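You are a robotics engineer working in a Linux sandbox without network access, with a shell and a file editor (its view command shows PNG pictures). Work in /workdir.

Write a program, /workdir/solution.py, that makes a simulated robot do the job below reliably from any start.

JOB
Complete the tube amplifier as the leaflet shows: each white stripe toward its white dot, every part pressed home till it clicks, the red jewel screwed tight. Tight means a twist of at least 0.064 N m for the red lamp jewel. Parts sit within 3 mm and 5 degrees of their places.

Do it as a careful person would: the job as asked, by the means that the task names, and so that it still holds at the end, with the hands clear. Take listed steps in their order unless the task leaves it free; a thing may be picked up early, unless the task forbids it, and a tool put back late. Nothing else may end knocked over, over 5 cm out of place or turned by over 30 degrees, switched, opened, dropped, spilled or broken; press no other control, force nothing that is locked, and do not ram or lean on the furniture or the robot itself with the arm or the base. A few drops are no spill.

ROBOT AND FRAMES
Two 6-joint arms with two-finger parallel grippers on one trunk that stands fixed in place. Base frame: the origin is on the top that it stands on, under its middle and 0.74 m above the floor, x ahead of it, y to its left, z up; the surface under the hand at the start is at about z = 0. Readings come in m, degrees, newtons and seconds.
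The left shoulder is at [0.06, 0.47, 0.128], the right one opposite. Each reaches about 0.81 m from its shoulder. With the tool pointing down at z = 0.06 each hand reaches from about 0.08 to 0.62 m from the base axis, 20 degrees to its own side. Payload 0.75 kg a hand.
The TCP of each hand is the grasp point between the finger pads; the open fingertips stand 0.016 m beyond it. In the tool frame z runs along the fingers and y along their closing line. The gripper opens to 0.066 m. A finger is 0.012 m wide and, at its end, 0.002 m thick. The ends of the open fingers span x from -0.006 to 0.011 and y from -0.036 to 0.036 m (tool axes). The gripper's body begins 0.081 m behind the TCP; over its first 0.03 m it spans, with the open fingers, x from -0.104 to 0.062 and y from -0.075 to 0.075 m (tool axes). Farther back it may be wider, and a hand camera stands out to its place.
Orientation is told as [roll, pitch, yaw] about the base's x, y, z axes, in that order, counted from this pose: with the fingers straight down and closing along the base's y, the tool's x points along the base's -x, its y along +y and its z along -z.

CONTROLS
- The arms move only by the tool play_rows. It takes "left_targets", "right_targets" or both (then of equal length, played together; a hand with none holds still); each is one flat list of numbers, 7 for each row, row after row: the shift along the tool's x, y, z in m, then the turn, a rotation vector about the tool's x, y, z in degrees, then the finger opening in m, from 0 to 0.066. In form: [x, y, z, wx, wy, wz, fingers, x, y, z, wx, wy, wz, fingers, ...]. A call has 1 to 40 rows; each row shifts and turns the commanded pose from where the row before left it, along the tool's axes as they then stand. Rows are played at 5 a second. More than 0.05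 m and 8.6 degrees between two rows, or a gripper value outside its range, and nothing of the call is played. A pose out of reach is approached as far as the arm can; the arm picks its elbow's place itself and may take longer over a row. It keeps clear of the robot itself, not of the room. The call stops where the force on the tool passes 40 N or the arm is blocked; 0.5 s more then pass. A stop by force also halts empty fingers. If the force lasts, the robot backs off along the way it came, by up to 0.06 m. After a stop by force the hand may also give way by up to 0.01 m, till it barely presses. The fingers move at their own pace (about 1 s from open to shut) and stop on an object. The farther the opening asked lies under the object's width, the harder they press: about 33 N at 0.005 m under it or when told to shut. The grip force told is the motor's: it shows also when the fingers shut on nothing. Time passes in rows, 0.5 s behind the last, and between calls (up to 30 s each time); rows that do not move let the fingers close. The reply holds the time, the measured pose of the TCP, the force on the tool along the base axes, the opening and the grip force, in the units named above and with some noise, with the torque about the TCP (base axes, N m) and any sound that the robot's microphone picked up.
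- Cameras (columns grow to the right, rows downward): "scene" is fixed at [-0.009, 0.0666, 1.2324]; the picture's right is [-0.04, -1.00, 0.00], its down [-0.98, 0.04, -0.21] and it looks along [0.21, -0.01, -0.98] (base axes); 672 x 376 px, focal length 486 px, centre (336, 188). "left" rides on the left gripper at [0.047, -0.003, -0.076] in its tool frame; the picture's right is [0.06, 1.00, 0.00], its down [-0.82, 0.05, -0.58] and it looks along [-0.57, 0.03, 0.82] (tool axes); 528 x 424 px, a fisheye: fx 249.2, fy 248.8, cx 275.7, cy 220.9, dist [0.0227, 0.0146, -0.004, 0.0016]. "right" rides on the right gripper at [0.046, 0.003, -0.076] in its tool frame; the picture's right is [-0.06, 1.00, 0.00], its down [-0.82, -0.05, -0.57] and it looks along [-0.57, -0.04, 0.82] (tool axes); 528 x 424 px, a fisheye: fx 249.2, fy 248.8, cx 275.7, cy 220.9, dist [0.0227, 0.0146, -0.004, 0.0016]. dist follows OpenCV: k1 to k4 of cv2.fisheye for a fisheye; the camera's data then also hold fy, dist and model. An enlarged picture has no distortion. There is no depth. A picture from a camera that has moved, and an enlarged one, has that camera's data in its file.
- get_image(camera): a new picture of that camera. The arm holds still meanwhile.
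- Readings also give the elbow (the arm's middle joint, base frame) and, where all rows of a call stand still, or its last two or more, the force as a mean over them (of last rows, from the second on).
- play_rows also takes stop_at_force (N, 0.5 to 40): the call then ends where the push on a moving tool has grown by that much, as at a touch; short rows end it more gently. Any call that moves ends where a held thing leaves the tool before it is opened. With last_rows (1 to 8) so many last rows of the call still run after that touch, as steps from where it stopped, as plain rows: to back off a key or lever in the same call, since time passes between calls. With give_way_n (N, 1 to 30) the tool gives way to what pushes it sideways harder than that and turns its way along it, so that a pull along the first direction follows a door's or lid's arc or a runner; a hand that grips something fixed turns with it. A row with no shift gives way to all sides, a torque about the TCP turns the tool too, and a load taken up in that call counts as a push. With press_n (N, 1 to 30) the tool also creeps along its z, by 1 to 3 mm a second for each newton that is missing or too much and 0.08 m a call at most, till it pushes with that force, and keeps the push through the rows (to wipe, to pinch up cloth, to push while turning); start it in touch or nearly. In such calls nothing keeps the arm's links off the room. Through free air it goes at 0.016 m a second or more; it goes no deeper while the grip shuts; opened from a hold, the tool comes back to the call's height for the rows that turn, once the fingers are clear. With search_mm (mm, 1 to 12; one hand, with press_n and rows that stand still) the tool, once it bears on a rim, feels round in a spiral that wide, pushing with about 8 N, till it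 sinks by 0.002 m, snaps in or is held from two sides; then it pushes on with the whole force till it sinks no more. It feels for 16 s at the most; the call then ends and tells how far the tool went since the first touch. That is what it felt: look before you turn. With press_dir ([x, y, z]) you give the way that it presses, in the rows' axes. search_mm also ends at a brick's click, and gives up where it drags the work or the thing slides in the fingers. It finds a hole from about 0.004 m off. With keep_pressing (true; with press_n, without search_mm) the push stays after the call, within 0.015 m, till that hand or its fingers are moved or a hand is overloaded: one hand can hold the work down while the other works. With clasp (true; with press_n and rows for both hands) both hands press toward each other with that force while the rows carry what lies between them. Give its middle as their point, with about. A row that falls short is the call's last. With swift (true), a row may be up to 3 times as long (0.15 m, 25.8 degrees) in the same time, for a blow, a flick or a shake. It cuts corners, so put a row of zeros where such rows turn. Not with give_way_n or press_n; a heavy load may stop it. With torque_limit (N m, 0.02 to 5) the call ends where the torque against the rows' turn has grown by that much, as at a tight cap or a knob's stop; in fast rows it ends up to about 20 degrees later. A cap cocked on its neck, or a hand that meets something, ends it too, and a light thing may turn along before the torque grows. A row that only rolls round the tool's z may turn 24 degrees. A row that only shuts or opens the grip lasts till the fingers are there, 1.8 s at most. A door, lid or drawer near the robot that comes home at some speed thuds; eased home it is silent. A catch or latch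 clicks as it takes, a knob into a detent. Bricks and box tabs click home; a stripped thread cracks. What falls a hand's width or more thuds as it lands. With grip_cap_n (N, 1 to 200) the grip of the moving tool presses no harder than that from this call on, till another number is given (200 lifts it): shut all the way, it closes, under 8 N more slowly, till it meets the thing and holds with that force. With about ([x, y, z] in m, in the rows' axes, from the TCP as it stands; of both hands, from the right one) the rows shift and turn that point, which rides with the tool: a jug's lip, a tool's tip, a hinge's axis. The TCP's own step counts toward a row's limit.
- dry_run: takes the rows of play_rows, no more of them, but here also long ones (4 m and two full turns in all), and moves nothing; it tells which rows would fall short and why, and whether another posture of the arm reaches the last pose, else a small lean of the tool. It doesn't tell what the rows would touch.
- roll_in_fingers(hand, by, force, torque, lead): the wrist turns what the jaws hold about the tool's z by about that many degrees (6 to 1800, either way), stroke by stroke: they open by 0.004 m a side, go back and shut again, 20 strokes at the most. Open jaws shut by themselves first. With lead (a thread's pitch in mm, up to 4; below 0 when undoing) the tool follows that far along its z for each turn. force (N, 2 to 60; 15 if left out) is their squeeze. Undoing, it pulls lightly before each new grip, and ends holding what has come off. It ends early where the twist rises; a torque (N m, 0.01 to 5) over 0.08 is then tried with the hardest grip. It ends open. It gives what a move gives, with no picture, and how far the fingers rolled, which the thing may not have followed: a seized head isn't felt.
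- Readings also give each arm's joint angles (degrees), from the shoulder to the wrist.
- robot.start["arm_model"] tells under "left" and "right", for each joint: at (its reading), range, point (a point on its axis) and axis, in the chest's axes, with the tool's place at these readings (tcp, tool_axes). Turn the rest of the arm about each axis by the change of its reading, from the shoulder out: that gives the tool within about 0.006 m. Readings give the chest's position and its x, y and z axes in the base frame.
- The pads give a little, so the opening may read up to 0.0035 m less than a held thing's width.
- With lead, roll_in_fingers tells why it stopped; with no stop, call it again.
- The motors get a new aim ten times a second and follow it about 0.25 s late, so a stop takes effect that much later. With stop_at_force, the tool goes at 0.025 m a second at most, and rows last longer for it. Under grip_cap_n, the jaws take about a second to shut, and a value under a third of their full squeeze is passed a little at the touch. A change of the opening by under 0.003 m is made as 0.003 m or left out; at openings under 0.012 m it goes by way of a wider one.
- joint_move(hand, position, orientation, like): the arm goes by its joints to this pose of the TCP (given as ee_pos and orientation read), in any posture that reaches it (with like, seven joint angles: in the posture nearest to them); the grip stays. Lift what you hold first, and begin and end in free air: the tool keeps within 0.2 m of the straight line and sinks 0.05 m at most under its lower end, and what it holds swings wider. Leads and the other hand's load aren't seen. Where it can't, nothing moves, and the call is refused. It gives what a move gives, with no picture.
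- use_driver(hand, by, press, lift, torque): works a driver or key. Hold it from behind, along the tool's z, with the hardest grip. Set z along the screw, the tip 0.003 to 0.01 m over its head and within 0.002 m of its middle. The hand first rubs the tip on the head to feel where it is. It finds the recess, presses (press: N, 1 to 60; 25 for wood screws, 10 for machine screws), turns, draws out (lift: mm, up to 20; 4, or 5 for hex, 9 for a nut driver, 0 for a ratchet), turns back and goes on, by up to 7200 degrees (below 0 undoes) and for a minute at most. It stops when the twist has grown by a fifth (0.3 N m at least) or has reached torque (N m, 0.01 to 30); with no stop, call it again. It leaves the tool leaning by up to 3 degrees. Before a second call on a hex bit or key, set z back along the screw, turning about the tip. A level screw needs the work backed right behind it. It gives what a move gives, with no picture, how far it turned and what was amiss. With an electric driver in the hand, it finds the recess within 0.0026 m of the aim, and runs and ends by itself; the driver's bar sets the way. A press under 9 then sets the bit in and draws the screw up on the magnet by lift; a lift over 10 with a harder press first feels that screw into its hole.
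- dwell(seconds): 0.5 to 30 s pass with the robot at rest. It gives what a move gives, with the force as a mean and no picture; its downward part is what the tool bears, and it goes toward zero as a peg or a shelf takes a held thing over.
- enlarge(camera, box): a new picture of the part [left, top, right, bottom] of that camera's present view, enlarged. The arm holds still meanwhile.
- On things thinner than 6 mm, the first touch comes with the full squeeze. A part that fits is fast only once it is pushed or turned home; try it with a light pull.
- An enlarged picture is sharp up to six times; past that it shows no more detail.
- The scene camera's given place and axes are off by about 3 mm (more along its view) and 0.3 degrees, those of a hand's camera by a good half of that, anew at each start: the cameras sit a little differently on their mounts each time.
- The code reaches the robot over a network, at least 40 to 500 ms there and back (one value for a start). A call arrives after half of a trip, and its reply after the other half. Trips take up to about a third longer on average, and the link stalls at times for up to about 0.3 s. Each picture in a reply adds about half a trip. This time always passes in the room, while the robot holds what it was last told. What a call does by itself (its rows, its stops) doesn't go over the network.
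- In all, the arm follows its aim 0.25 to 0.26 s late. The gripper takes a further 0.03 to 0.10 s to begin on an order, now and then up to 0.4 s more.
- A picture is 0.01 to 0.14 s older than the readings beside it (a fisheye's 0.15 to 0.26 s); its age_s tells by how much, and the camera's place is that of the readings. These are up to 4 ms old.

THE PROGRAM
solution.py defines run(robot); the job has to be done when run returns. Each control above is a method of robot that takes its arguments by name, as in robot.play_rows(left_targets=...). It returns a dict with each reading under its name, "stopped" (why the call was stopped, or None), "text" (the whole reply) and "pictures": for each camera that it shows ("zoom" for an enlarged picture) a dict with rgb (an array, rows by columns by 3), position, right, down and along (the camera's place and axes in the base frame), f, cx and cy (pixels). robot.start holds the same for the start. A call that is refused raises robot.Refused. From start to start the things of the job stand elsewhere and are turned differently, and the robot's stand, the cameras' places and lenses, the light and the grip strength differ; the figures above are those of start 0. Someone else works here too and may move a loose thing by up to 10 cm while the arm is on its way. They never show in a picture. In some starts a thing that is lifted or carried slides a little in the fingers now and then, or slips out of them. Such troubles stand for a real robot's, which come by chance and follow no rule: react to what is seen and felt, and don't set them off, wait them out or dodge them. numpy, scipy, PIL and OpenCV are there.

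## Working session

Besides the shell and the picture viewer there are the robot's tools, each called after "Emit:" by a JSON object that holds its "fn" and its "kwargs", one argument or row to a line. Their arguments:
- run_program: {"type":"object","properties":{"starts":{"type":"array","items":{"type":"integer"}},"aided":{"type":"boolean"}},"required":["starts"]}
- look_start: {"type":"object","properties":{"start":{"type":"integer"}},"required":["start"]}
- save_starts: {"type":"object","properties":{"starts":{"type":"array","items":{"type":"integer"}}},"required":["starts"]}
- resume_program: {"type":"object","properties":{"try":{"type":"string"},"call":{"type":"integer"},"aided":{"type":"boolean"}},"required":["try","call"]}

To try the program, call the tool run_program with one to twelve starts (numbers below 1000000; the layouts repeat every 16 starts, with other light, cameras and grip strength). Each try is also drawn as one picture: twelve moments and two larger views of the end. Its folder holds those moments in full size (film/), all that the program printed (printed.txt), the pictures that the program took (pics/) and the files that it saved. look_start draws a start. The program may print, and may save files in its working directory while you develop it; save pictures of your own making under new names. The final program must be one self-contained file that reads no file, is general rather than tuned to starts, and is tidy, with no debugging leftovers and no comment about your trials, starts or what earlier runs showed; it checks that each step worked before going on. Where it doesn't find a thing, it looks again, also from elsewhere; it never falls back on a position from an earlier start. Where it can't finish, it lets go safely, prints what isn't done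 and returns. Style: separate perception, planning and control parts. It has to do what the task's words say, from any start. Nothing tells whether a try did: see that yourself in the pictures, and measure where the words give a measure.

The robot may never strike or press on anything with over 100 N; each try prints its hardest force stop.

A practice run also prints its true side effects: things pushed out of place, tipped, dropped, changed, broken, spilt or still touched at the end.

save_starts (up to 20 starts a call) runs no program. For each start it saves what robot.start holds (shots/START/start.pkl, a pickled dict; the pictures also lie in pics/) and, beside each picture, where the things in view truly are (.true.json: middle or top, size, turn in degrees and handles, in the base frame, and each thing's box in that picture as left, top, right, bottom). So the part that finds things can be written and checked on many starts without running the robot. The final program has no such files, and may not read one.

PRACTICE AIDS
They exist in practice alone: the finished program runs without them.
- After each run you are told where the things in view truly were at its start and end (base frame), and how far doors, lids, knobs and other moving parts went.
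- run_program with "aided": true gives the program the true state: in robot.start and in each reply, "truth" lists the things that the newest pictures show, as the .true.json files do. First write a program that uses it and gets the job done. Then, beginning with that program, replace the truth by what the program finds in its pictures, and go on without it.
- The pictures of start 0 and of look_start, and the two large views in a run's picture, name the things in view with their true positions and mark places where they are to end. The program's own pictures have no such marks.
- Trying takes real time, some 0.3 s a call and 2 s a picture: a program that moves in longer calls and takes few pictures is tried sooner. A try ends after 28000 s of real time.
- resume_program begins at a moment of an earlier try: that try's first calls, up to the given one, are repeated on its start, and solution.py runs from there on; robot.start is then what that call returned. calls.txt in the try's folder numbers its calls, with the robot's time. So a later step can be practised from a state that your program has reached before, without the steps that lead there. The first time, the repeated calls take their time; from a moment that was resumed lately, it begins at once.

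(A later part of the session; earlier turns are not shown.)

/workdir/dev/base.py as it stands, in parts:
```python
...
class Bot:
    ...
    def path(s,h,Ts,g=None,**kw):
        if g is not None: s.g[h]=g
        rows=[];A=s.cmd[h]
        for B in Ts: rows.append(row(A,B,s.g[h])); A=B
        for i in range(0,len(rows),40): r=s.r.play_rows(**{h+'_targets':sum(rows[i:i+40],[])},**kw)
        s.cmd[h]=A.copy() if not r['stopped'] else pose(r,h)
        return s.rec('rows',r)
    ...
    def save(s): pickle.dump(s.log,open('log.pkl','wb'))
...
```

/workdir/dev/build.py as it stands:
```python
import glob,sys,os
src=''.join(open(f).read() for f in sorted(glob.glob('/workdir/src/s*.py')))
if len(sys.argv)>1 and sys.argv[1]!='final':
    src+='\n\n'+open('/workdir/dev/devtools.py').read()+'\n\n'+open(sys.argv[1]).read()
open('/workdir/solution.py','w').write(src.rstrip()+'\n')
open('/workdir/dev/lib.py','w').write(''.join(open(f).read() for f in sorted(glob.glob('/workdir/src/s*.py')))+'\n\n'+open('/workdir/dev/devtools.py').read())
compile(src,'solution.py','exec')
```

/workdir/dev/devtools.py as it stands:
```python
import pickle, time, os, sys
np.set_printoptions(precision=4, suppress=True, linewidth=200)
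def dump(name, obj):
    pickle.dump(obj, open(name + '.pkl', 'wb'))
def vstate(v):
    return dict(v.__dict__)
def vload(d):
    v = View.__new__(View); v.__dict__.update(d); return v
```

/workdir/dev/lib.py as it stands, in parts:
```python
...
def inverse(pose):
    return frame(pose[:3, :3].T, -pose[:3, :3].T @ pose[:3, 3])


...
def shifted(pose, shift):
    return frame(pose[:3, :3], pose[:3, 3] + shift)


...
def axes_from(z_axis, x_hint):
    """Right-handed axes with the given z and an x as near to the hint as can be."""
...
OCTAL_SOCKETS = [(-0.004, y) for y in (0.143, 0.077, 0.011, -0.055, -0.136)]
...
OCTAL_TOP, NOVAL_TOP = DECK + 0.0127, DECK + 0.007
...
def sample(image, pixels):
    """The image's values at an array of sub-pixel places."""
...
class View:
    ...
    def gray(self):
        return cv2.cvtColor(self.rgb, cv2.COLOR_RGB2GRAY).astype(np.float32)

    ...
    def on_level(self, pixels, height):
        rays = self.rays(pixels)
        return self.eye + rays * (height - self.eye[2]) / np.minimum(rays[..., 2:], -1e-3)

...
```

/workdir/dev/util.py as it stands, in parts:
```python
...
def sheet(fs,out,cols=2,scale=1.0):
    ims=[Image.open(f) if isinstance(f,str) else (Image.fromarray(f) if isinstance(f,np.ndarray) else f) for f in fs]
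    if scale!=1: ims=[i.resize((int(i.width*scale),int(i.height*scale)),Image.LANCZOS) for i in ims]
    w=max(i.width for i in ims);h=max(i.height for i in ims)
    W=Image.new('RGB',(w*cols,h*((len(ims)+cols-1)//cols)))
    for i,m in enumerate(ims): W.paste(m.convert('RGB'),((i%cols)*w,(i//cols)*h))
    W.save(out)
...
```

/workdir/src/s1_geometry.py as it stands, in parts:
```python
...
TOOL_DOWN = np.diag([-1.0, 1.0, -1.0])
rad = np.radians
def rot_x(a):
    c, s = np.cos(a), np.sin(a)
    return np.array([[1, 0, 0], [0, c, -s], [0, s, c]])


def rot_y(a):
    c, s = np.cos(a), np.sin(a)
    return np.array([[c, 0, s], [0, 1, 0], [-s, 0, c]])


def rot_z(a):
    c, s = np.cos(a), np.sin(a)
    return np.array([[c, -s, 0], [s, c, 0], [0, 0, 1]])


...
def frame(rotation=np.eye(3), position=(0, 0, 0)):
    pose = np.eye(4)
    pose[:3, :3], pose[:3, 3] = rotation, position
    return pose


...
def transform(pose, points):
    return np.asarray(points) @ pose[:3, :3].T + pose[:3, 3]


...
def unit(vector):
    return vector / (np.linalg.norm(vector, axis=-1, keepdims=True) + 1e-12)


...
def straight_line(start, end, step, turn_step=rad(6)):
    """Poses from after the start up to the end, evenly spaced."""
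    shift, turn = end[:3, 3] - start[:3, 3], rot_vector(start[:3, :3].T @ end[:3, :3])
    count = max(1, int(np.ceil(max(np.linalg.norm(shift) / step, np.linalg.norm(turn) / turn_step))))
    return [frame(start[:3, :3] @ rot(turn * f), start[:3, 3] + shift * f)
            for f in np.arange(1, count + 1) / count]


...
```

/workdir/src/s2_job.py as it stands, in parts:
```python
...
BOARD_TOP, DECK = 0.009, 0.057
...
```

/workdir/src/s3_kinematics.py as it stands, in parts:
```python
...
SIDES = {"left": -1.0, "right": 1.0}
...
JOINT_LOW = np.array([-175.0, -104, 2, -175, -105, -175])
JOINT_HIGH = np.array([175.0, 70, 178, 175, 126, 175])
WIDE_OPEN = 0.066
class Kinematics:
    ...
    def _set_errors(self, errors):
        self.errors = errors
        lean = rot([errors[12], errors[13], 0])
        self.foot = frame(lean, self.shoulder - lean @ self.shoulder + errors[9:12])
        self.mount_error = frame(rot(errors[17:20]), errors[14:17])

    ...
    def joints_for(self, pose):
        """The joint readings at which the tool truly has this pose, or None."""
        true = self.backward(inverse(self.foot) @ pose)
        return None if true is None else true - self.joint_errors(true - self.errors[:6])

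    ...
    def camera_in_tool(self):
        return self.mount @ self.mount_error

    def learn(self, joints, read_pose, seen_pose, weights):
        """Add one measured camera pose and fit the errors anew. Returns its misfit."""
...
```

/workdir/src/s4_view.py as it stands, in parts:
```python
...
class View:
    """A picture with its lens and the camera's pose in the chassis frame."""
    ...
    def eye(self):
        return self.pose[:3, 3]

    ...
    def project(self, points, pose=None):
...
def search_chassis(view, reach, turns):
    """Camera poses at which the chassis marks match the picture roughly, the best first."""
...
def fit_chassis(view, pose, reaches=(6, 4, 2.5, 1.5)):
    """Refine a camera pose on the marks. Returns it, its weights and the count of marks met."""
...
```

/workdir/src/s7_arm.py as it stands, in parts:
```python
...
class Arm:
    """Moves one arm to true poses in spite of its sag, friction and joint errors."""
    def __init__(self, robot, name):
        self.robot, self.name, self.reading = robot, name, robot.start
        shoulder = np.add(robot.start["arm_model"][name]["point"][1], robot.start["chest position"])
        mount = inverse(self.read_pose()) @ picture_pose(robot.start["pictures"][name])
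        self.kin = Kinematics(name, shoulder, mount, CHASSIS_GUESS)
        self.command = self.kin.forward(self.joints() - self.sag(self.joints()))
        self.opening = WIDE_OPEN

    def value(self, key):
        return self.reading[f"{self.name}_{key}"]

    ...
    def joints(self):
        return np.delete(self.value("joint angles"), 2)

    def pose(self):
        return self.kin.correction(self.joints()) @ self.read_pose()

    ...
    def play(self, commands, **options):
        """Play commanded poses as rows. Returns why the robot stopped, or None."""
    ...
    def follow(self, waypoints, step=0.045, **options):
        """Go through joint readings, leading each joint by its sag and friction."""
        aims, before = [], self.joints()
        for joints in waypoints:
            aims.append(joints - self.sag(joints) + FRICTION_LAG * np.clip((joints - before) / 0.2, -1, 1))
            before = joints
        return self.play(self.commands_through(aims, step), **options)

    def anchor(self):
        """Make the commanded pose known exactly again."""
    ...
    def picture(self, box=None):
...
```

View /workdir/pics/a.png

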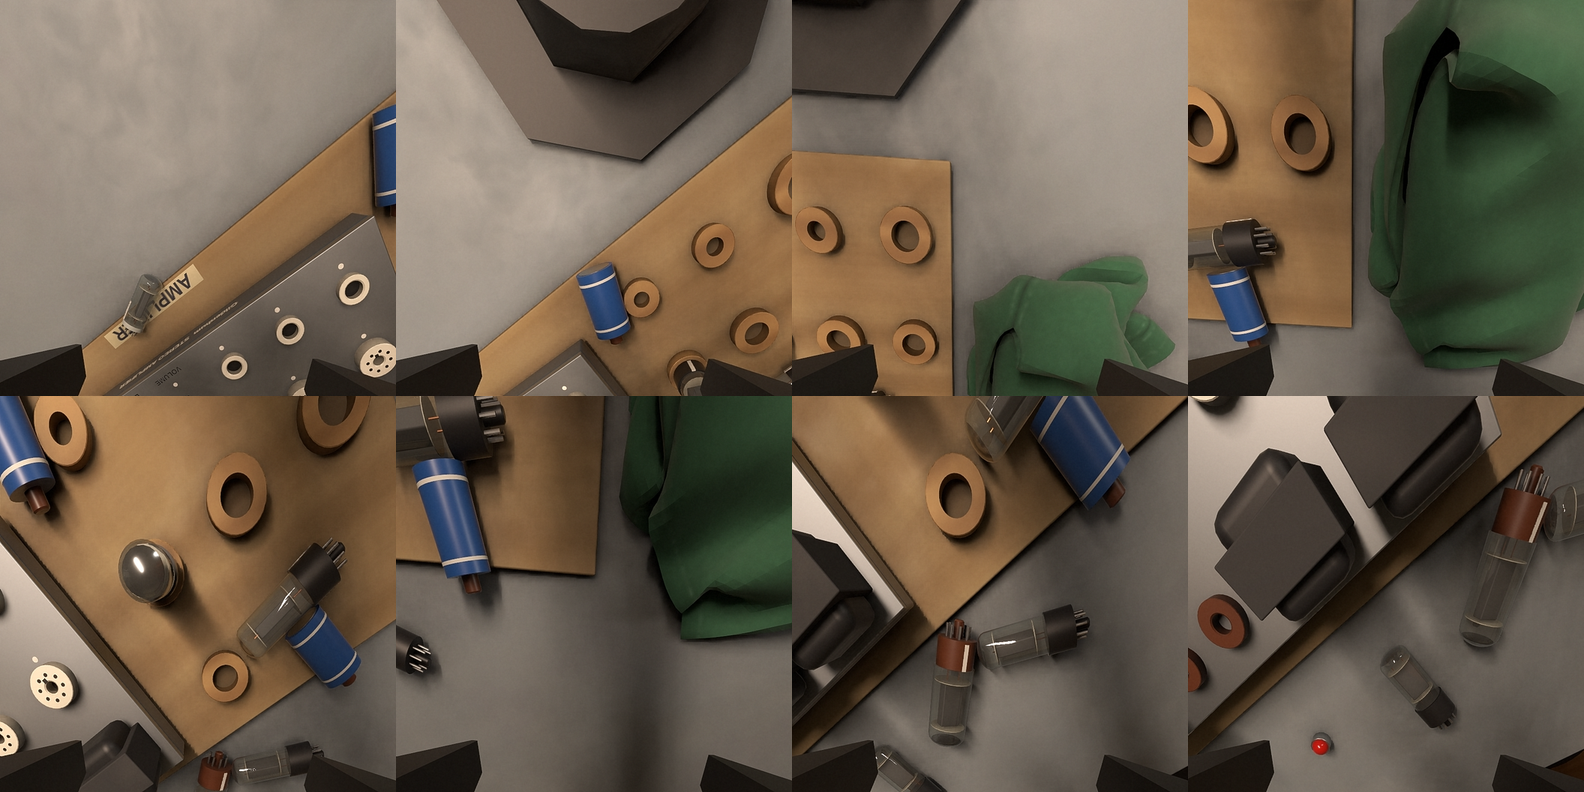

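```bash
cd /workdir; mkdir -p dev/kin; python3 - <<'E'
import re
s=open('src/s7_arm.py').read()
s=s.replace('''        self.opening = WIDE_OPEN

''','''        self.opening = WIDE_OPEN
        self.lens = View(robot.start["pictures"][name], np.eye(4))

''',1)
s=s.rstrip()+'''

    def close_up(self, points, margin=4):
        """An enlarged picture that takes in the given points."""
        pixels = self.lens.project(points, self.pose() @ self.kin.camera_in_tool())
        half = np.clip(np.ptp(pixels, axis=0).max() / 2 + margin, 40, 150)
        middle = np.clip((pixels.min(0) + pixels.max(0)) / 2, half, self.lens.size - half)
        return self.picture([*(middle - half), *(middle + half)])


'''
open('src/s7_arm.py','w').write(s)
E
cat >> dev/devtools.py <<'E'
def start_no(): return int(os.getcwd().split('start')[-1].split('_')[0])
PARK=np.array([0,-19,91,0,109,0.])
def okq(q,m=3): return q is not None and np.all(q>JOINT_LOW+m) and np.all(q<JOINT_HIGH-m) and q[2]>22 and q[4]>10
def dgoto(arm,T,still=True):
    q=arm.kin.joints_for(T); assert okq(q,0),(q,T)
    r=arm.follow([q])
    if r: print('STOPPED',r)
    if still: arm.play([arm.command])
def dline(arm,T,step=0.02,**kw):
    qs=[arm.kin.joints_for(P) for P in straight_line(arm.pose(),T,step)]
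    r=arm.follow(qs,**kw)
    if r: print('STOPPED',r)
def dcal(arm):
    s=arm.kin.side
    dgoto(arm,frame(TOOL_DOWN,[-0.08,-s*0.16,0.27]))
    v=arm.picture()
    p,w,m=max([fit_chassis(v,p) for p in search_chassis(v,(0.1,0.22),rad(np.arange(-16,17,4)))[:6]],key=lambda f:f[2]); arm.kin.learn(arm.joints(),v.read_pose,p,w)
    for yaw,tilt,lean,dist,ty in ((0,-15,0,.24,.08),(50,-10,0,.22,.1),(100,-25,10,.24,.03),(-40,-10,25,.24,.1),(40,-35,-25,.26,.08),(0,15,0,.22,.12),(90,-55,0,.27,.0)):
        R=rot_z(rad(s*yaw))@rot_y(rad(tilt))@rot_x(rad(s*lean))@TOOL_DOWN
        T=frame(R,np.array([-0.03,-s*ty,DECK])-R@[-0.3,0,0.95]*dist-R@[0.047,0,-0.076])
        try: dgoto(arm,T)
        except AssertionError as e: continue
        v=arm.picture()
        p,w,m=max([fit_chassis(v,p) for p in [v.pose]+search_chassis(v,(0.016,0.016),rad([-3,0,3]))[:2]],key=lambda f:f[2]); arm.kin.learn(arm.joints(),v.read_pose,p,w)
    arm.follow([PARK])
def dsetup(robot,park=True):
    arms={n:Arm(robot,n) for n in SIDES}; f=f'/workdir/dev/kin/{start_no()}.pkl'
    for a in arms.values():
        a.opening=min(WIDE_OPEN,a.value('finger_gap')) if a.value('finger_force')<3 else 0.0
        if park: a.anchor(); a.follow([PARK])
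    if os.path.exists(f):
        for n,(e,sg,m) in pickle.load(open(f,'rb')).items(): arms[n].kin.sightings=sg; arms[n].kin.mount=m; arms[n].kin._set_errors(e)
    else:
        for a in arms.values(): dcal(a)
        pickle.dump({n:(a.kin.errors,a.kin.sightings,a.kin.mount) for n,a in arms.items()},open(f,'wb'))
    return arms
def dtruth(robot,r=None):
    t=(r or robot.start)['truth']; C=np.array([x for x in robot.start['truth'] if 'chassis' in x['name']][0]['centre'])*[1,1,0]
    return [(x['name'],np.array(x['centre'])-C,x['yaw'],x['tilt']) for x in t]
def dlook(arm,pt,dist,prefer,minz=0.12):
    best=None
    for yaw in range(-180,180,20):
      for tilt in range(-60,31,10):
        for lean in range(-40,41,20):
            R=rot_z(rad(yaw))@rot_y(rad(tilt))@rot_x(rad(lean))@TOOL_DOWN; d=R@unit(np.array([-0.45,0,0.89]))
            T=frame(R,pt-d*dist-R@[0.047,0,-0.076]); q=arm.kin.joints_for(T)
            if not okq(q) or T[2,3]<minz: continue
            c=np.degrees(np.arccos(np.clip(d@unit(np.array(prefer,float)),-1,1)))+0.05*np.abs(q-arm.joints()).max()
            if best is None or c<best[0]: best=(c,T)
    dgoto(arm,best[1])
def cube(p,r): return np.asarray(p)+r*np.r_[np.eye(3),-np.eye(3)]
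E
cat > dev/e2.py <<'E'
def run(robot):
    arms=dsetup(robot); V=[]; L,R=arms['left'],arms['right']
    things=[t for t in dtruth(robot) if 'chassis' not in t[0]]
    things+=[('jewel',np.array([0.21,-0.07,0.01]),0,0),('post',np.array([-0.071,-0.157,0.065]),0,0),('shaft',np.array([-0.066,-0.013,0.065]),0,0),('capsock',np.array([0.07,-0.011,0.065]),0,0),('oct',np.array([-0.004,0.077,0.065]),0,0),('nov',np.array([-0.069,0.095,0.06]),0,0)]
    for a in (L,R):
        for n,p,yaw,tilt in things:
            if (p[1]+0.13>0.05)!=(a is L): continue
            mz=0.15 if abs(p[1])<0.3 and p[0]>-0.1 else 0.12
            for pref in ([0,0,-1],[0.7,a.kin.side*0.3,-0.7]):
                dlook(a,p,0.23,pref,mz)
                V.append((n,p,vstate(a.close_up(cube(p,0.055 if 'tube' in n or 'capac' in n else 0.02)))))
        a.follow([PARK])
    dump('views',V)
    # gripper shape
    G=[]
    dgoto(R,frame(rot_z(rad(90))@rot_y(rad(-90))@TOOL_DOWN,[-0.1,-0.13,0.25]))
    q0=R.joints()
    for op in (0.066,0.03):
        R.opening=op
        for roll in ((0,90,180,270) if op>0.05 else (0,)):
            q=q0.copy(); q[5]=(q0[5]+roll+180)%360-180; q[5]=np.clip(q[5],-174,174); R.follow([q]); R.play([R.command]*3)
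            c=transform(R.pose(),[0,0,-0.09])
            if roll==0 and op>0.05: dlook(L,c+[0,0.0,0],0.33,[0,-0.2,-1],0.36)
            G.append((R.pose(),R.value('finger_gap'),vstate(L.close_up(cube(c,0.13))),vstate(L.close_up(cube(transform(R.pose(),[0,0,-0.03]),0.06)))))
    dump('grip',G)
E
python3 dev/build.py dev/e2.py
```

```text
(no output)
```

Emit:
{"fn": "run_program", "kwargs": {
  "starts": [4],
  "aided": true
}}

```text
start 4: the program ran to its end; ended at 285 s after 203 calls; force stops 0; side effects: none; picture: runs/008_start4/film.png
truly, at the start (base frame, m): amplifier chassis middle [0.347, 0.13, 0.069], turned -90.0 degrees; small tube middle [0.197, 0.127, 0.019], turned 25.0 degrees; small tube middle [0.208, -0.343, 0.01], turned 7.0 degrees; small tube middle [0.466, -0.254, 0.019], turned 142.0 degrees; blue capacitor middle [0.231, 0.346, 0.025], turned 73.0 degrees; blue capacitor middle [0.459, 0.453, 0.025], turned 100.0 degrees; brown rectifier tube middle [0.517, 0.292, 0.017], turned -137.0 degrees; black power tube middle [0.335, 0.375, 0.058], turned -113.0 degrees; black power tube middle [0.527, 0.37, 0.015], turned -31.0 degrees; black power tube middle [0.409, 0.444, 0.024], turned 18.0 degrees; black power tube middle [0.56, 0.193, 0.015], turned -84.0 degrees; tube shield middle [0.155, -0.131, 0.013], turned 76.0 degrees; tube shield middle [0.3, -0.185, 0.04], turned -78.0 degrees; tube shield middle [0.319, -0.244, 0.022], turned -87.0 degrees; pointer knob middle [0.384, -0.135, 0.019], turned -61.0 degrees; pointer knob middle [0.152, -0.291, 0.01], turned 70.0 degrees
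truly, at the end (base frame, m): amplifier chassis middle [0.347, 0.13, 0.069], turned -90.0 degrees; small tube middle [0.197, 0.127, 0.019], turned 25.0 degrees; small tube middle [0.208, -0.343, 0.01], turned 7.0 degrees; small tube middle [0.466, -0.254, 0.019], turned 142.0 degrees; blue capacitor middle [0.231, 0.346, 0.025], turned 73.0 degrees; blue capacitor middle [0.459, 0.453, 0.025], turned 100.0 degrees; brown rectifier tube middle [0.517, 0.292, 0.017], turned -137.0 degrees; black power tube middle [0.335, 0.375, 0.058], turned -113.0 degrees; black power tube middle [0.409, 0.444, 0.024], turned 18.0 degrees; black power tube middle [0.56, 0.193, 0.015], turned -84.0 degrees; tube shield middle [0.155, -0.131, 0.013], turned 76.0 degrees; tube shield middle [0.3, -0.185, 0.04], turned -78.0 degrees; tube shield middle [0.319, -0.244, 0.022], turned -87.0 degrees; pointer knob middle [0.384, -0.135, 0.019], turned -61.0 degrees; pointer knob middle [0.152, -0.291, 0.01], turned 70.0 degrees; pointer knob middle [0.434, -0.123, 0.019], turned 75.0 degrees
```

```bash
cd /workdir; cat >> dev/devtools.py <<'E'
def centred(v,p,half,n=396,xhint=None,ticks=0.01):
    A=axes_from(p-v.eye,v.pose[:3,0] if xhint is None else xhint); g=(np.arange(n)+.5)/n*2*half-half
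    im=sample(v.rgb,v.project(p+g[None,:,None]*A[:,0]+g[:,None,None]*A[:,1])).copy()
    for t in np.arange(-int(half/ticks),int(half/ticks)+1)*ticks:
        k=int((t+half)/2/half*n)
        if 0<=k<n: im[:6 if abs(t)>1e-9 else 12,k]=(255,255,0); im[k,:6 if abs(t)>1e-9 else 12]=(255,255,0)
    return im
E
python3 dev/build.py dev/e2.py; python3 - <<'E'
import sys; sys.path.insert(0,'dev')
from lib import *; from util import *
V=[(n,p,vload(d)) for n,p,d in pickle.load(open('runs/008_start4/views.pkl','rb'))]
print([(i,n) for i,(n,p,v) in enumerate(V)][::2])
ims=[centred(v,p,0.06 if 'power' in n or 'rect' in n else 0.04 if 'tube' in n or 'capac' in n else 0.022) for n,p,v in V]
sheet(ims[:16],'pics/a.png',4); sheet(ims[16:28],'pics/b.png',4);sheet(ims[28:],'pics/c.png',4)
E
```

```text
[(0, 'small tube'), (2, 'blue capacitor'), (4, 'blue capacitor'), (6, 'brown rectifier tube'), (8, 'black power tube'), (10, 'black power tube'), (12, 'black power tube'), (14, 'black power tube'), (16, 'jewel'), (18, 'shaft'), (20, 'capsock'), (22, 'oct'), (24, 'nov'), (26, 'small tube'), (28, 'small tube'), (30, 'tube shield'), (32, 'tube shield'), (34, 'tube shield'), (36, 'pointer knob'), (38, 'pointer knob'), (40, 'post')]
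```

View /workdir/pics/a.png

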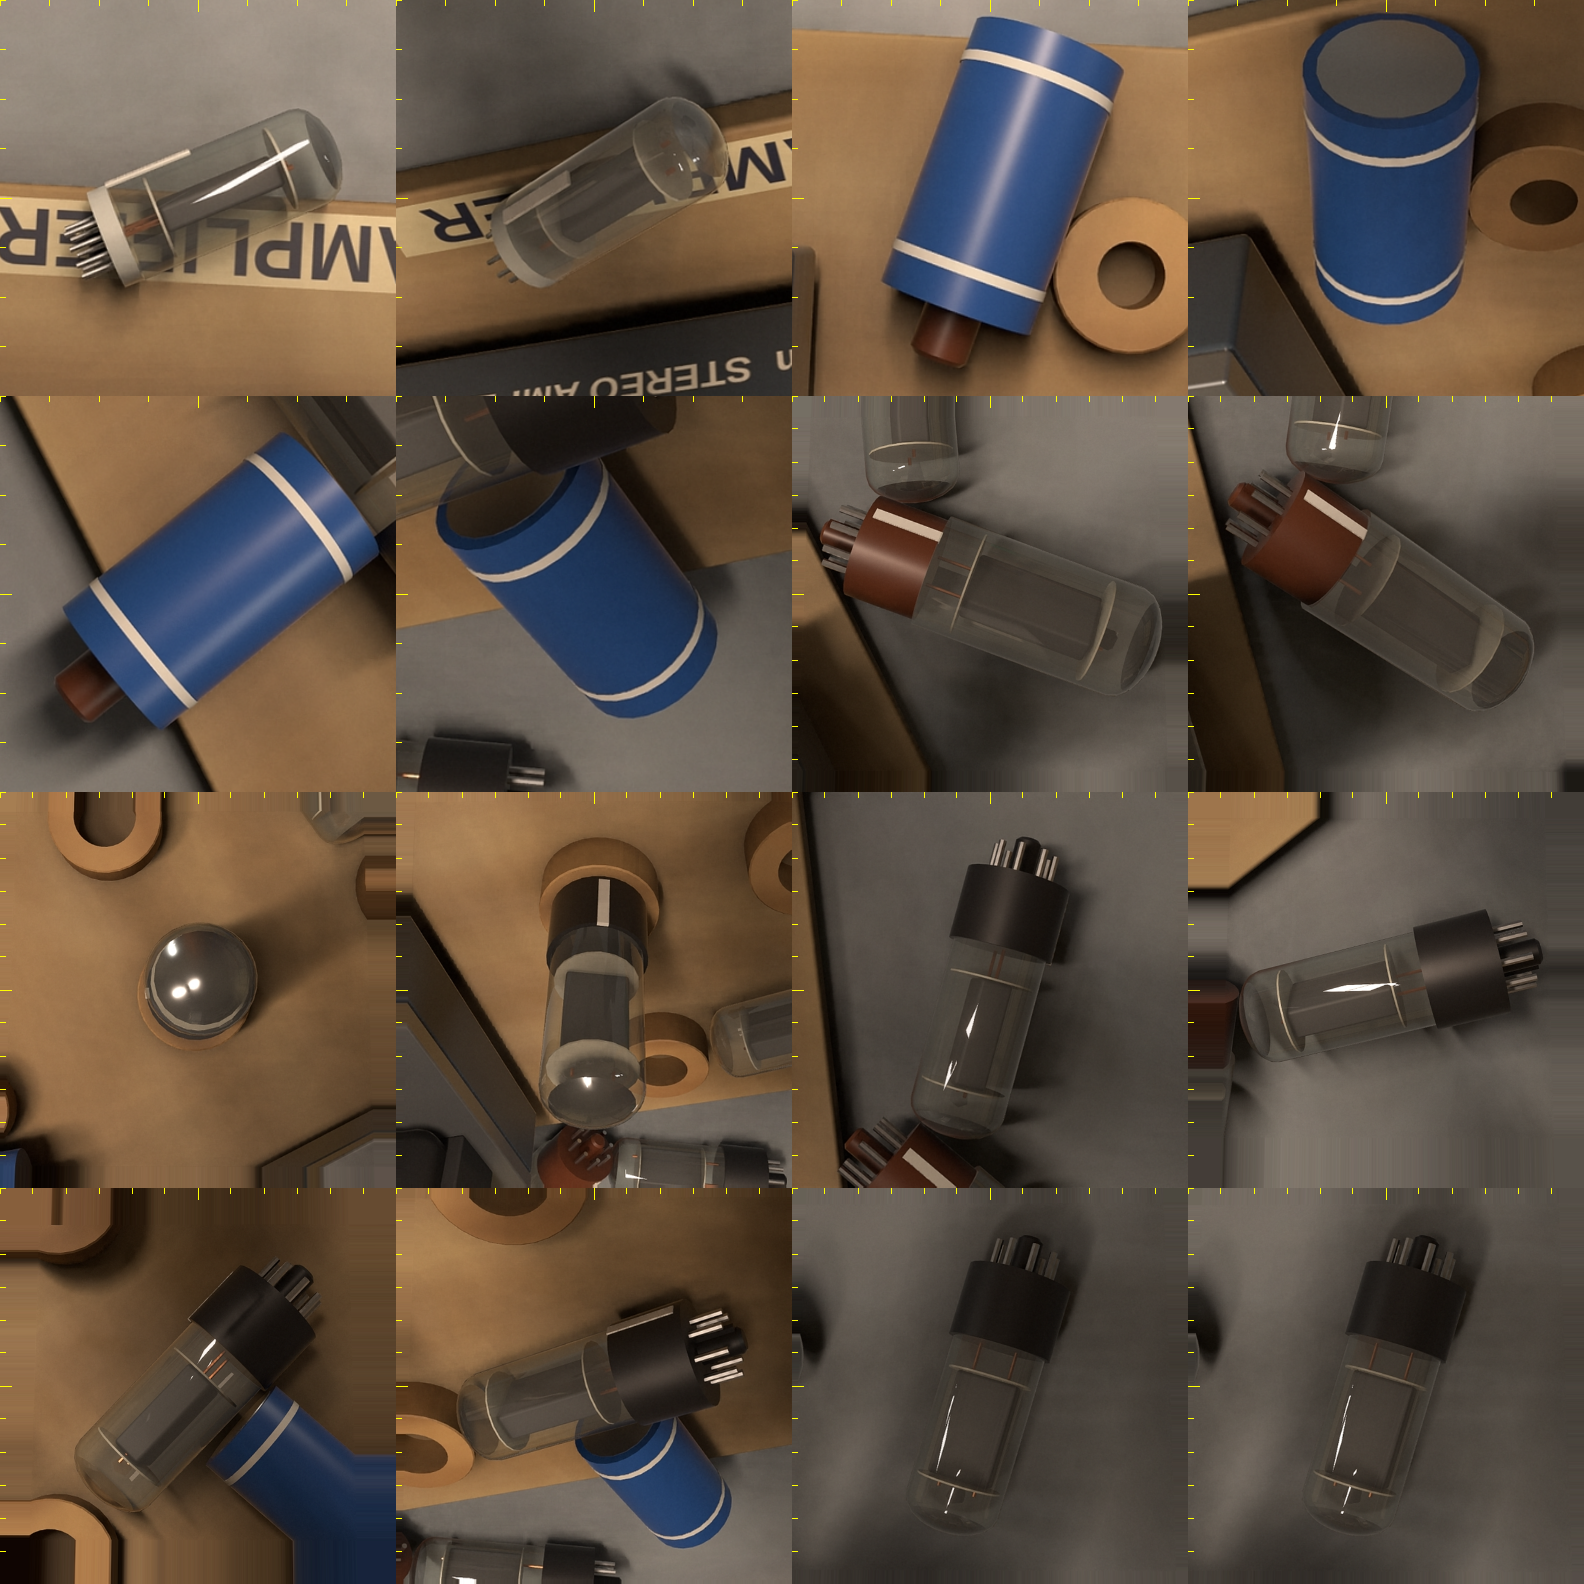

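View /workdir/pics/b.png

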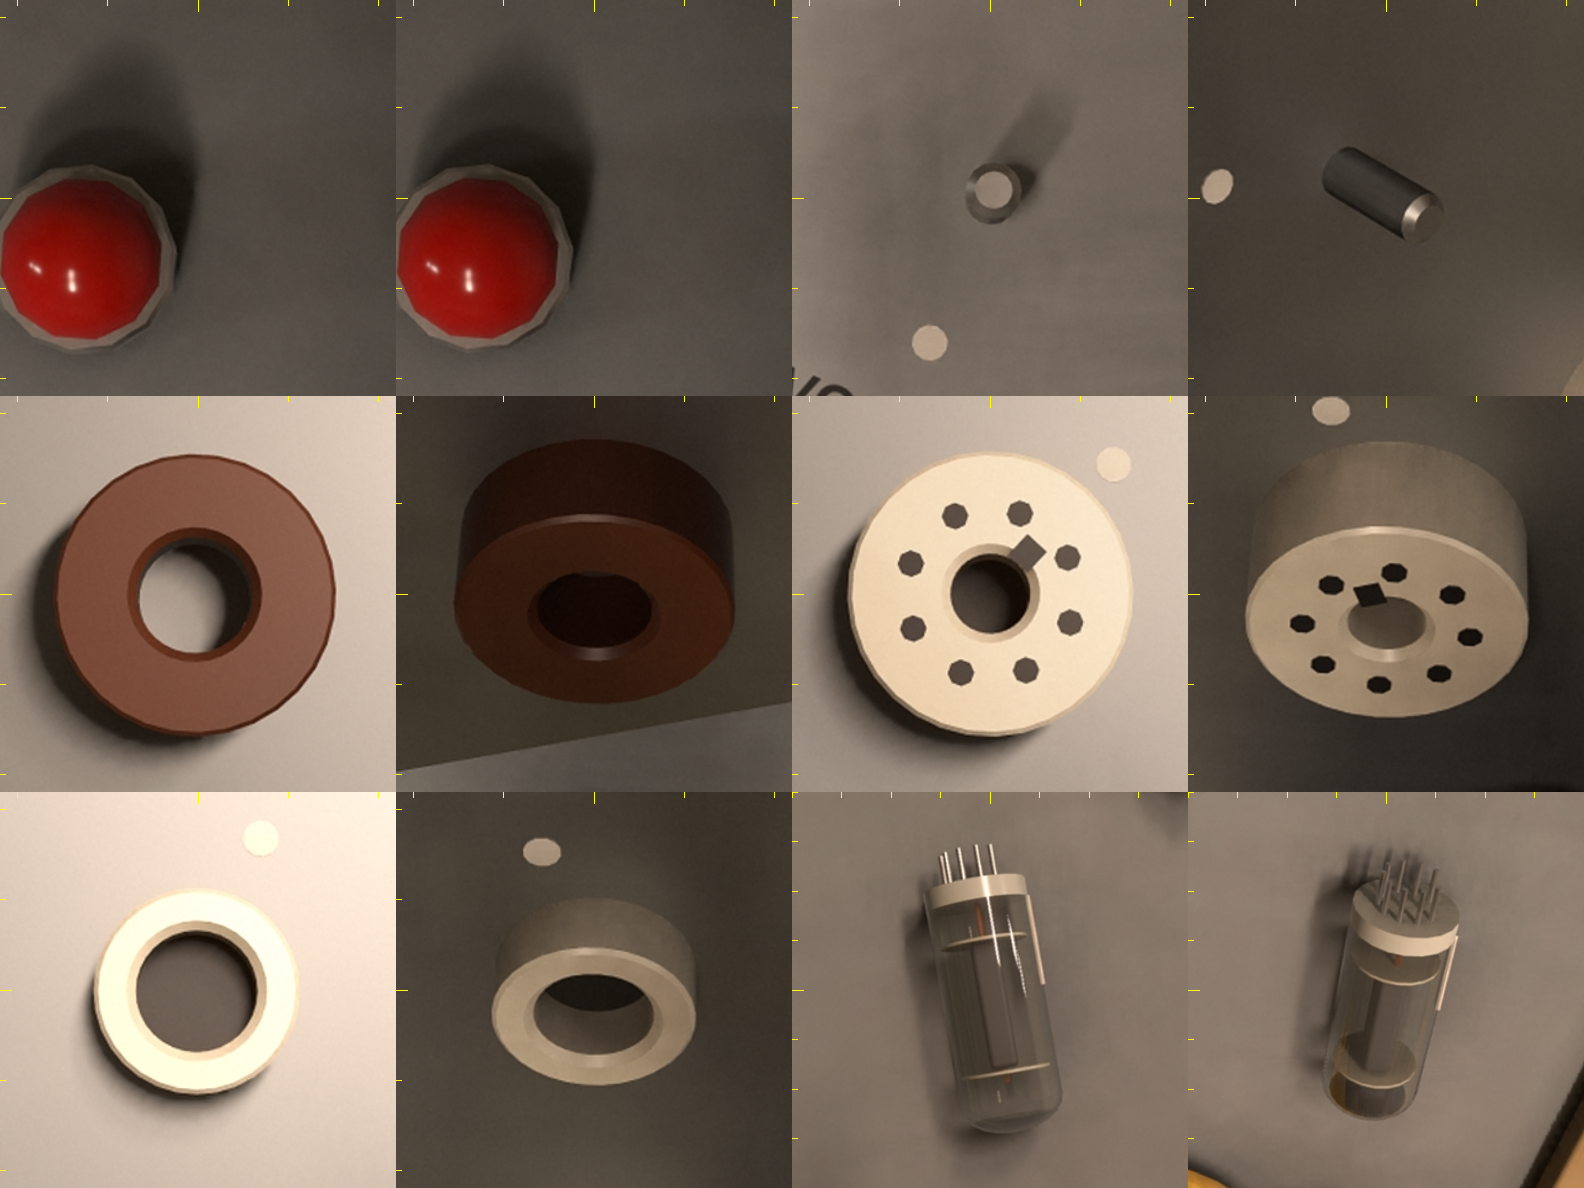

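View /workdir/pics/c.png

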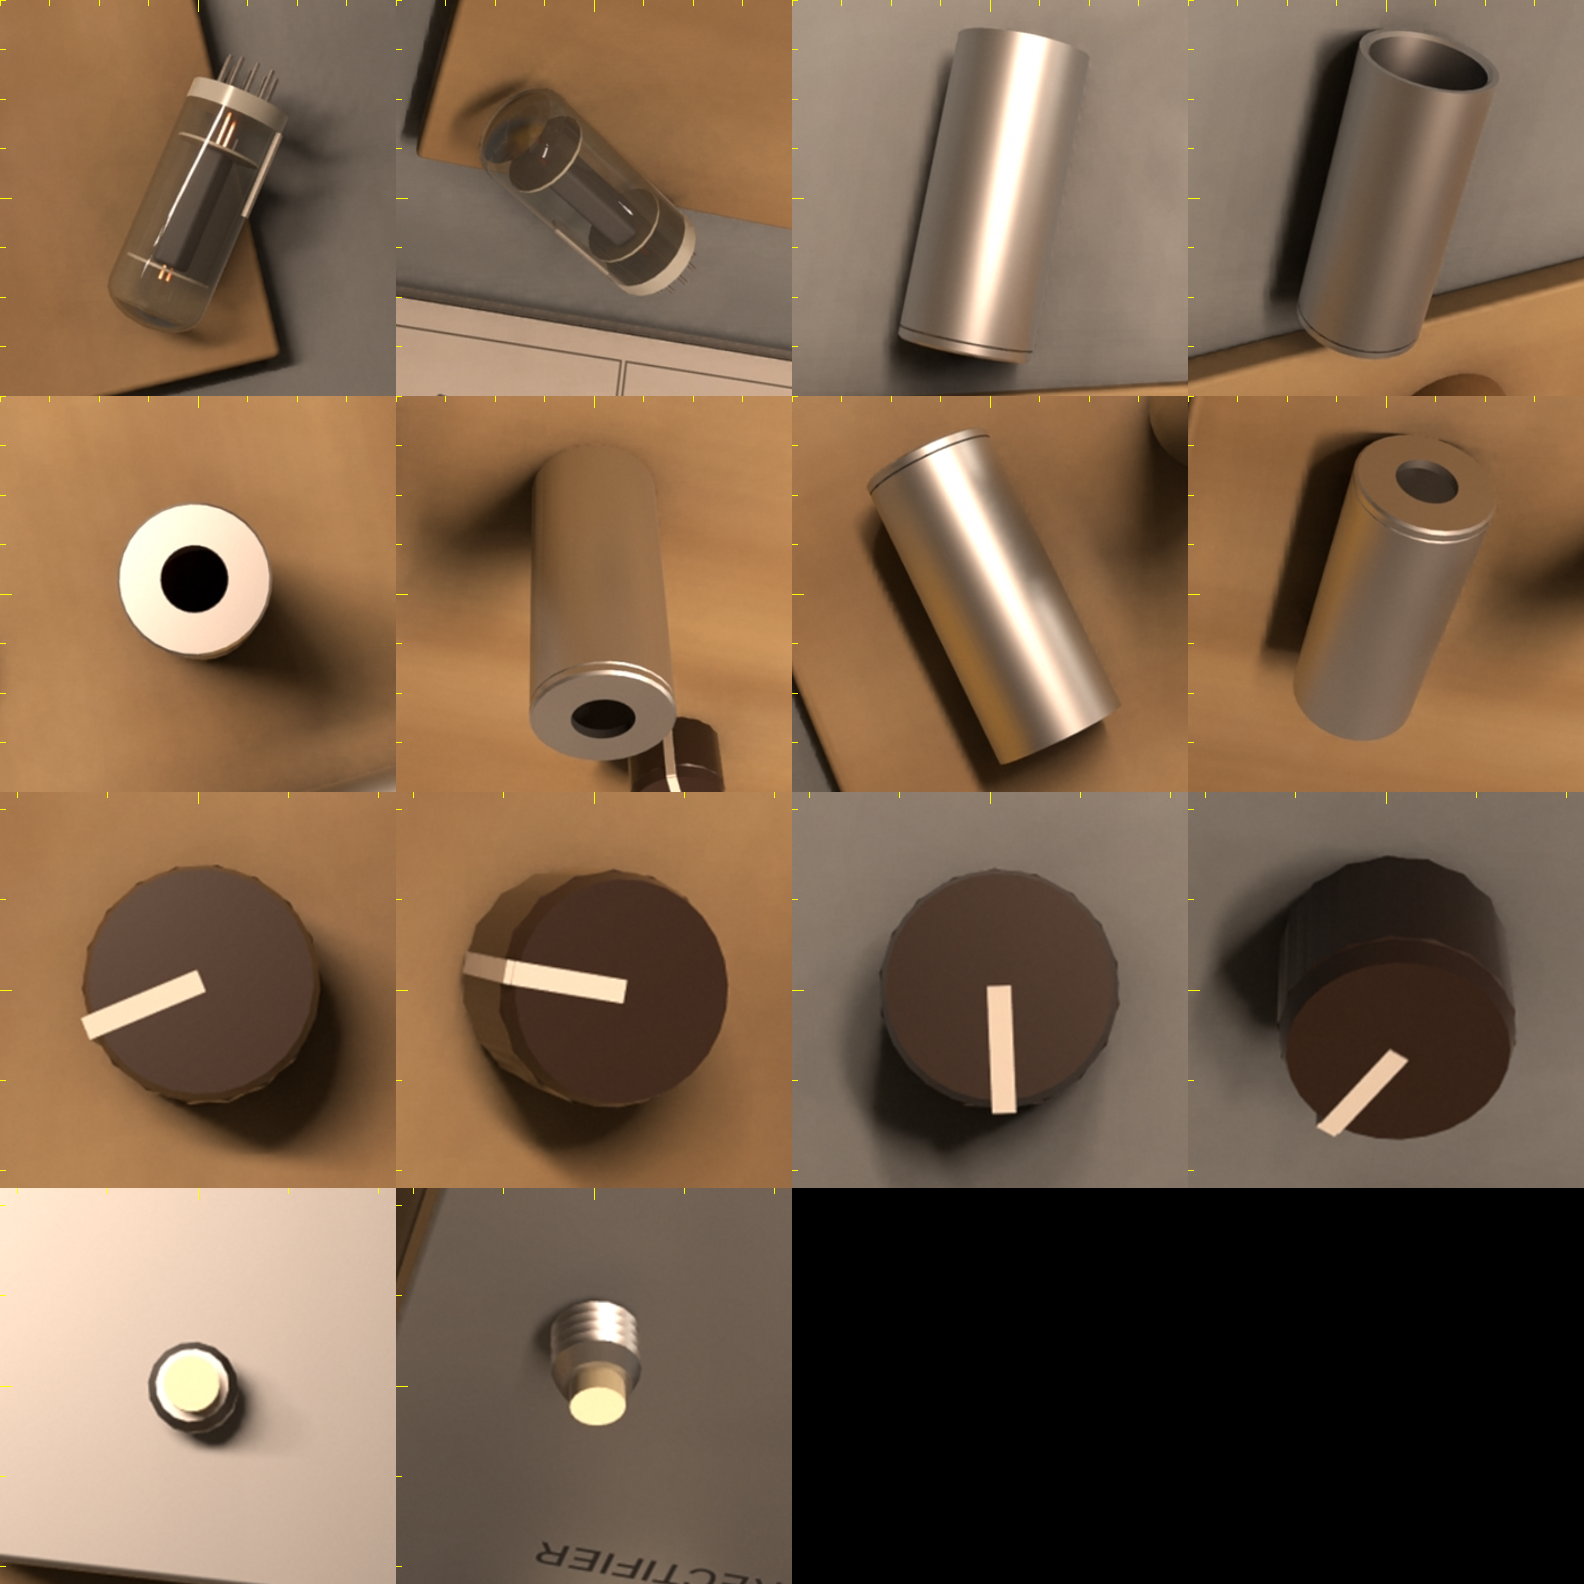

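```bash
cd /workdir; python3 - <<'E'
import sys; sys.path.insert(0,'dev')
from lib import *; from util import *
G=pickle.load(open('runs/008_start4/grip.pkl','rb'))
ims=[]
def plane(v,T,ax,half_u,z0,z1,res,tick):
    u=np.arange(-half_u,half_u,res)+res/2; z=np.arange(z0,z1,res)+res/2
    P=np.zeros((len(z),len(u),3)); P[...,ax]=u[None]; P[...,2]=z[:,None]
    im=sample(v.rgb,v.project(transform(T,P))); im=(255*(im/255.)**0.55).astype(np.uint8)
    for t in np.arange(-.3,.3,tick):
        k=int(round((t+half_u)/res)); c=(255,0,0) if abs(t)<1e-6 else (255,255,0)
        if 0<=k<im.shape[1]: im[::4,k]=c
        k=int(round((t-z0)/res))
        if 0<=k<im.shape[0]: im[k,::4]=c
    return im
for i,(T,gap,a,b) in enumerate(G):
    a=vload(a); b=vload(b); e=transform(inverse(T),a.eye); ax=1 if abs(e[0])>abs(e[1]) else 0; print(gap,e,ax)
    if i in(0,1,2): ims.append(plane(a,T,ax,0.13,-0.24,0.02,0.0005,0.02))
for i in (0,1,4):
    T,gap,a,b=G[i]; b=vload(b); e=transform(inverse(T),b.eye); ax=1 if abs(e[0])>abs(e[1]) else 0
    if ax==0: T=T@frame(position=[0,np.sign(e[1])*0.036,0])
    ims.append(plane(b,T,ax,0.065,-0.1,0.03,0.00025,0.01))
sheet(ims,'pics/a.png',3)
E
```

```text
0.066 [-0.2706  0.02    0.0935] 1
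0.066 [0.0174 0.2683 0.0945] 0
0.066 [ 0.2689 -0.0213  0.0935] 1
0.066 [-0.0176 -0.2698  0.0925] 0
0.0299 [-0.2691  0.0193  0.093 ] 1
```

View /workdir/pics/a.png

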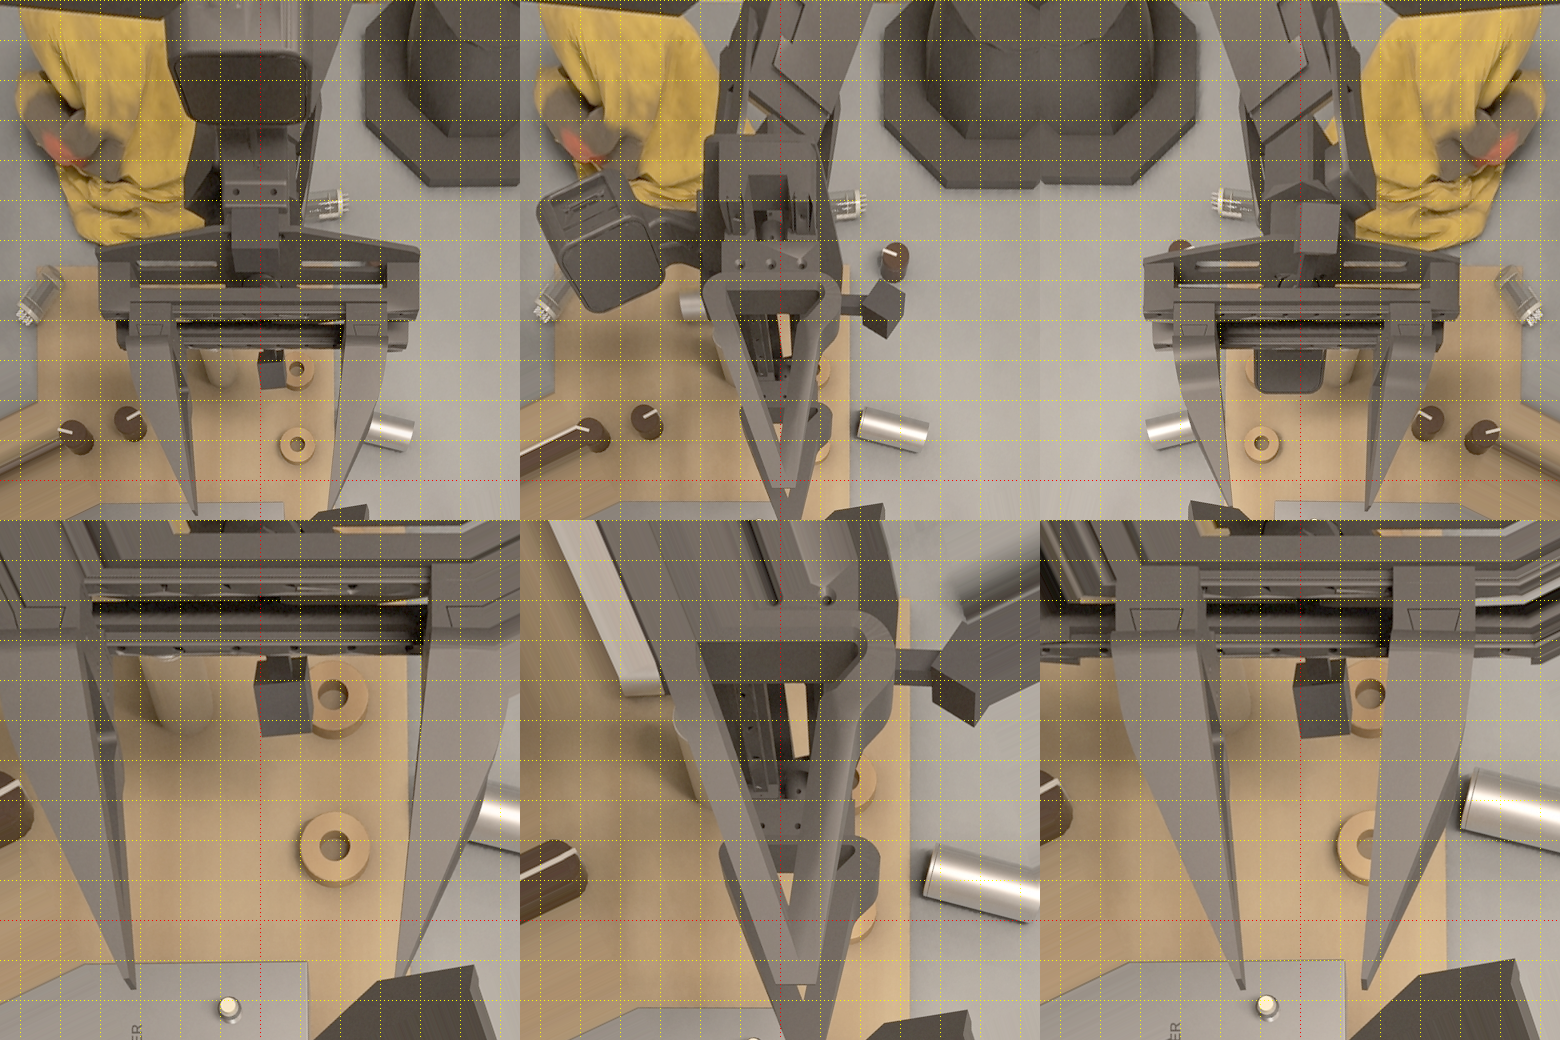

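```bash
cd /workdir
python3 - <<'E'
import sys; sys.path.insert(0,'dev')
from lib import *; from util import *
V=[(n,p,vload(d)) for n,p,d in pickle.load(open('runs/008_start4/views.pkl','rb'))]
n,p,v=V[9]; a=rad(np.arange(-180,180,1.)); z=np.linspace(0.026,0.04,10)
P=np.stack([p[0]+0.016*np.cos(a)[None]+0*z[:,None],p[1]+0.016*np.sin(a)[None]+0*z[:,None],z[:,None]+0*a],-1)
g=sample(v.gray(),v.project(P)).mean(0); e=v.eye-p; f=np.cos(a-np.arctan2(e[1],e[0]))>0.3
k=np.where(f&(g>0.7*g[f].max()))[0]; print(np.degrees(a[k]),p)
n,p,v=V[8]
print(v.on_level(np.array([264,264.]),0.1))
im=centred(v,np.array([p[0],p[1],0.098]),0.02,400); A=axes_from(np.array([p[0],p[1],0.098])-v.eye,v.pose[:3,0]); print(A)
Image.fromarray(im).save('pics/a.png')
E
cat > dev/e3.py <<'E'
def show(tag,a,r=None):
    r=r or a.reading
    extra=[l for l in r['text'].split('\n') if not l.startswith(('left_','right_','chest','t:','left joints','right joints'))]
    print(tag,'t',r['t'],'p',a.pose()[:3,3]*1000,'F',a.value('force'),'Tq',a.value('ft_torque'),'gap',a.value('finger_gap'),a.value('finger_force'),r['stopped'],extra)
def run(robot):
    arms=dsetup(robot); L,R=arms['left'],arms['right']; V=[]
    def held(tag):
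        r=robot.get_image(camera='left'); V.append(r['pictures']['left']['rgb'])
        ts=[t for t in dtruth(robot,r) if 'power' in t[0]]; t=min(ts,key=lambda t:np.linalg.norm(t[1]-L.pose()[:3,3]))
        print(tag,'truth',t[1:],'in tool',transform(inverse(L.pose()),t[1])*1000)
        V.append(L.close_up(cube(transform(L.pose(),[0,0,0.04]),0.035)).rgb)
    p=np.array([-0.012,0.245,0.104]); stripe=rad(STRIPE)
    Rg=rot_z(stripe-np.pi)@TOOL_DOWN; off=Rg@[-0.004,0,0]
    L.opening=0.05
    dgoto(L,frame(Rg,p+off+[0,0,0.06])); dline(L,frame(Rg,p+off+[0,0,-0.012])); show('at',L)
    L.opening=0.0; L.play([L.command]); show('grip',L); L.play([L.command]); show('grip',L)
    z0=L.pose()[2,3]-0.011; g=inverse(L.pose())@frame(rot_z(stripe),[p[0],p[1],0.011]); held('gripped')
    dline(L,shifted(L.pose(),[0,0,0.1])); show('lift',L); held('lifted')
    S=np.array([*OCTAL_SOCKETS[0],OCTAL_TOP]); G=lambda h: frame(rot_z(np.pi),S+[0,0,h])@inverse(g)
    dline(L,G(0.03)); dline(L,G(0.004),0.008); show('hover',L); print('err',(L.pose()@g)[:3,3]-S); held('hover')
    dlook(R,S+[0,0,0.01],0.3,[0.5,0.6,-0.3],0.12); V.append(R.close_up(cube(S+[0,0,0.01],0.03)).rgb)
    for k in range(14):
        L.play([shifted(L.command,[0,0,-0.003]),shifted(L.command,[0,0,-0.003])]); show('down%d'%k,L); print('    err',((L.pose()@g)[:3,3]-S)*1000)
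        if k in(4,13): V.append(R.close_up(cube(S+[0,0,0.01],0.03)).rgb)
        if L.reading['stopped']: break
    held('pressed'); dump('views',V)
E
```

```text
[-127. -126.  149.  150.  151.  152.  153.  154.  155.  156.  157.  158.  159.  160.] [-0.012  0.245  0.058]
[-0.0152  0.2459  0.1   ]
[[ 0.8907 -0.451   0.0571]
 [-0.4536 -0.89    0.046 ]
 [ 0.0301 -0.0669 -0.9973]]
```

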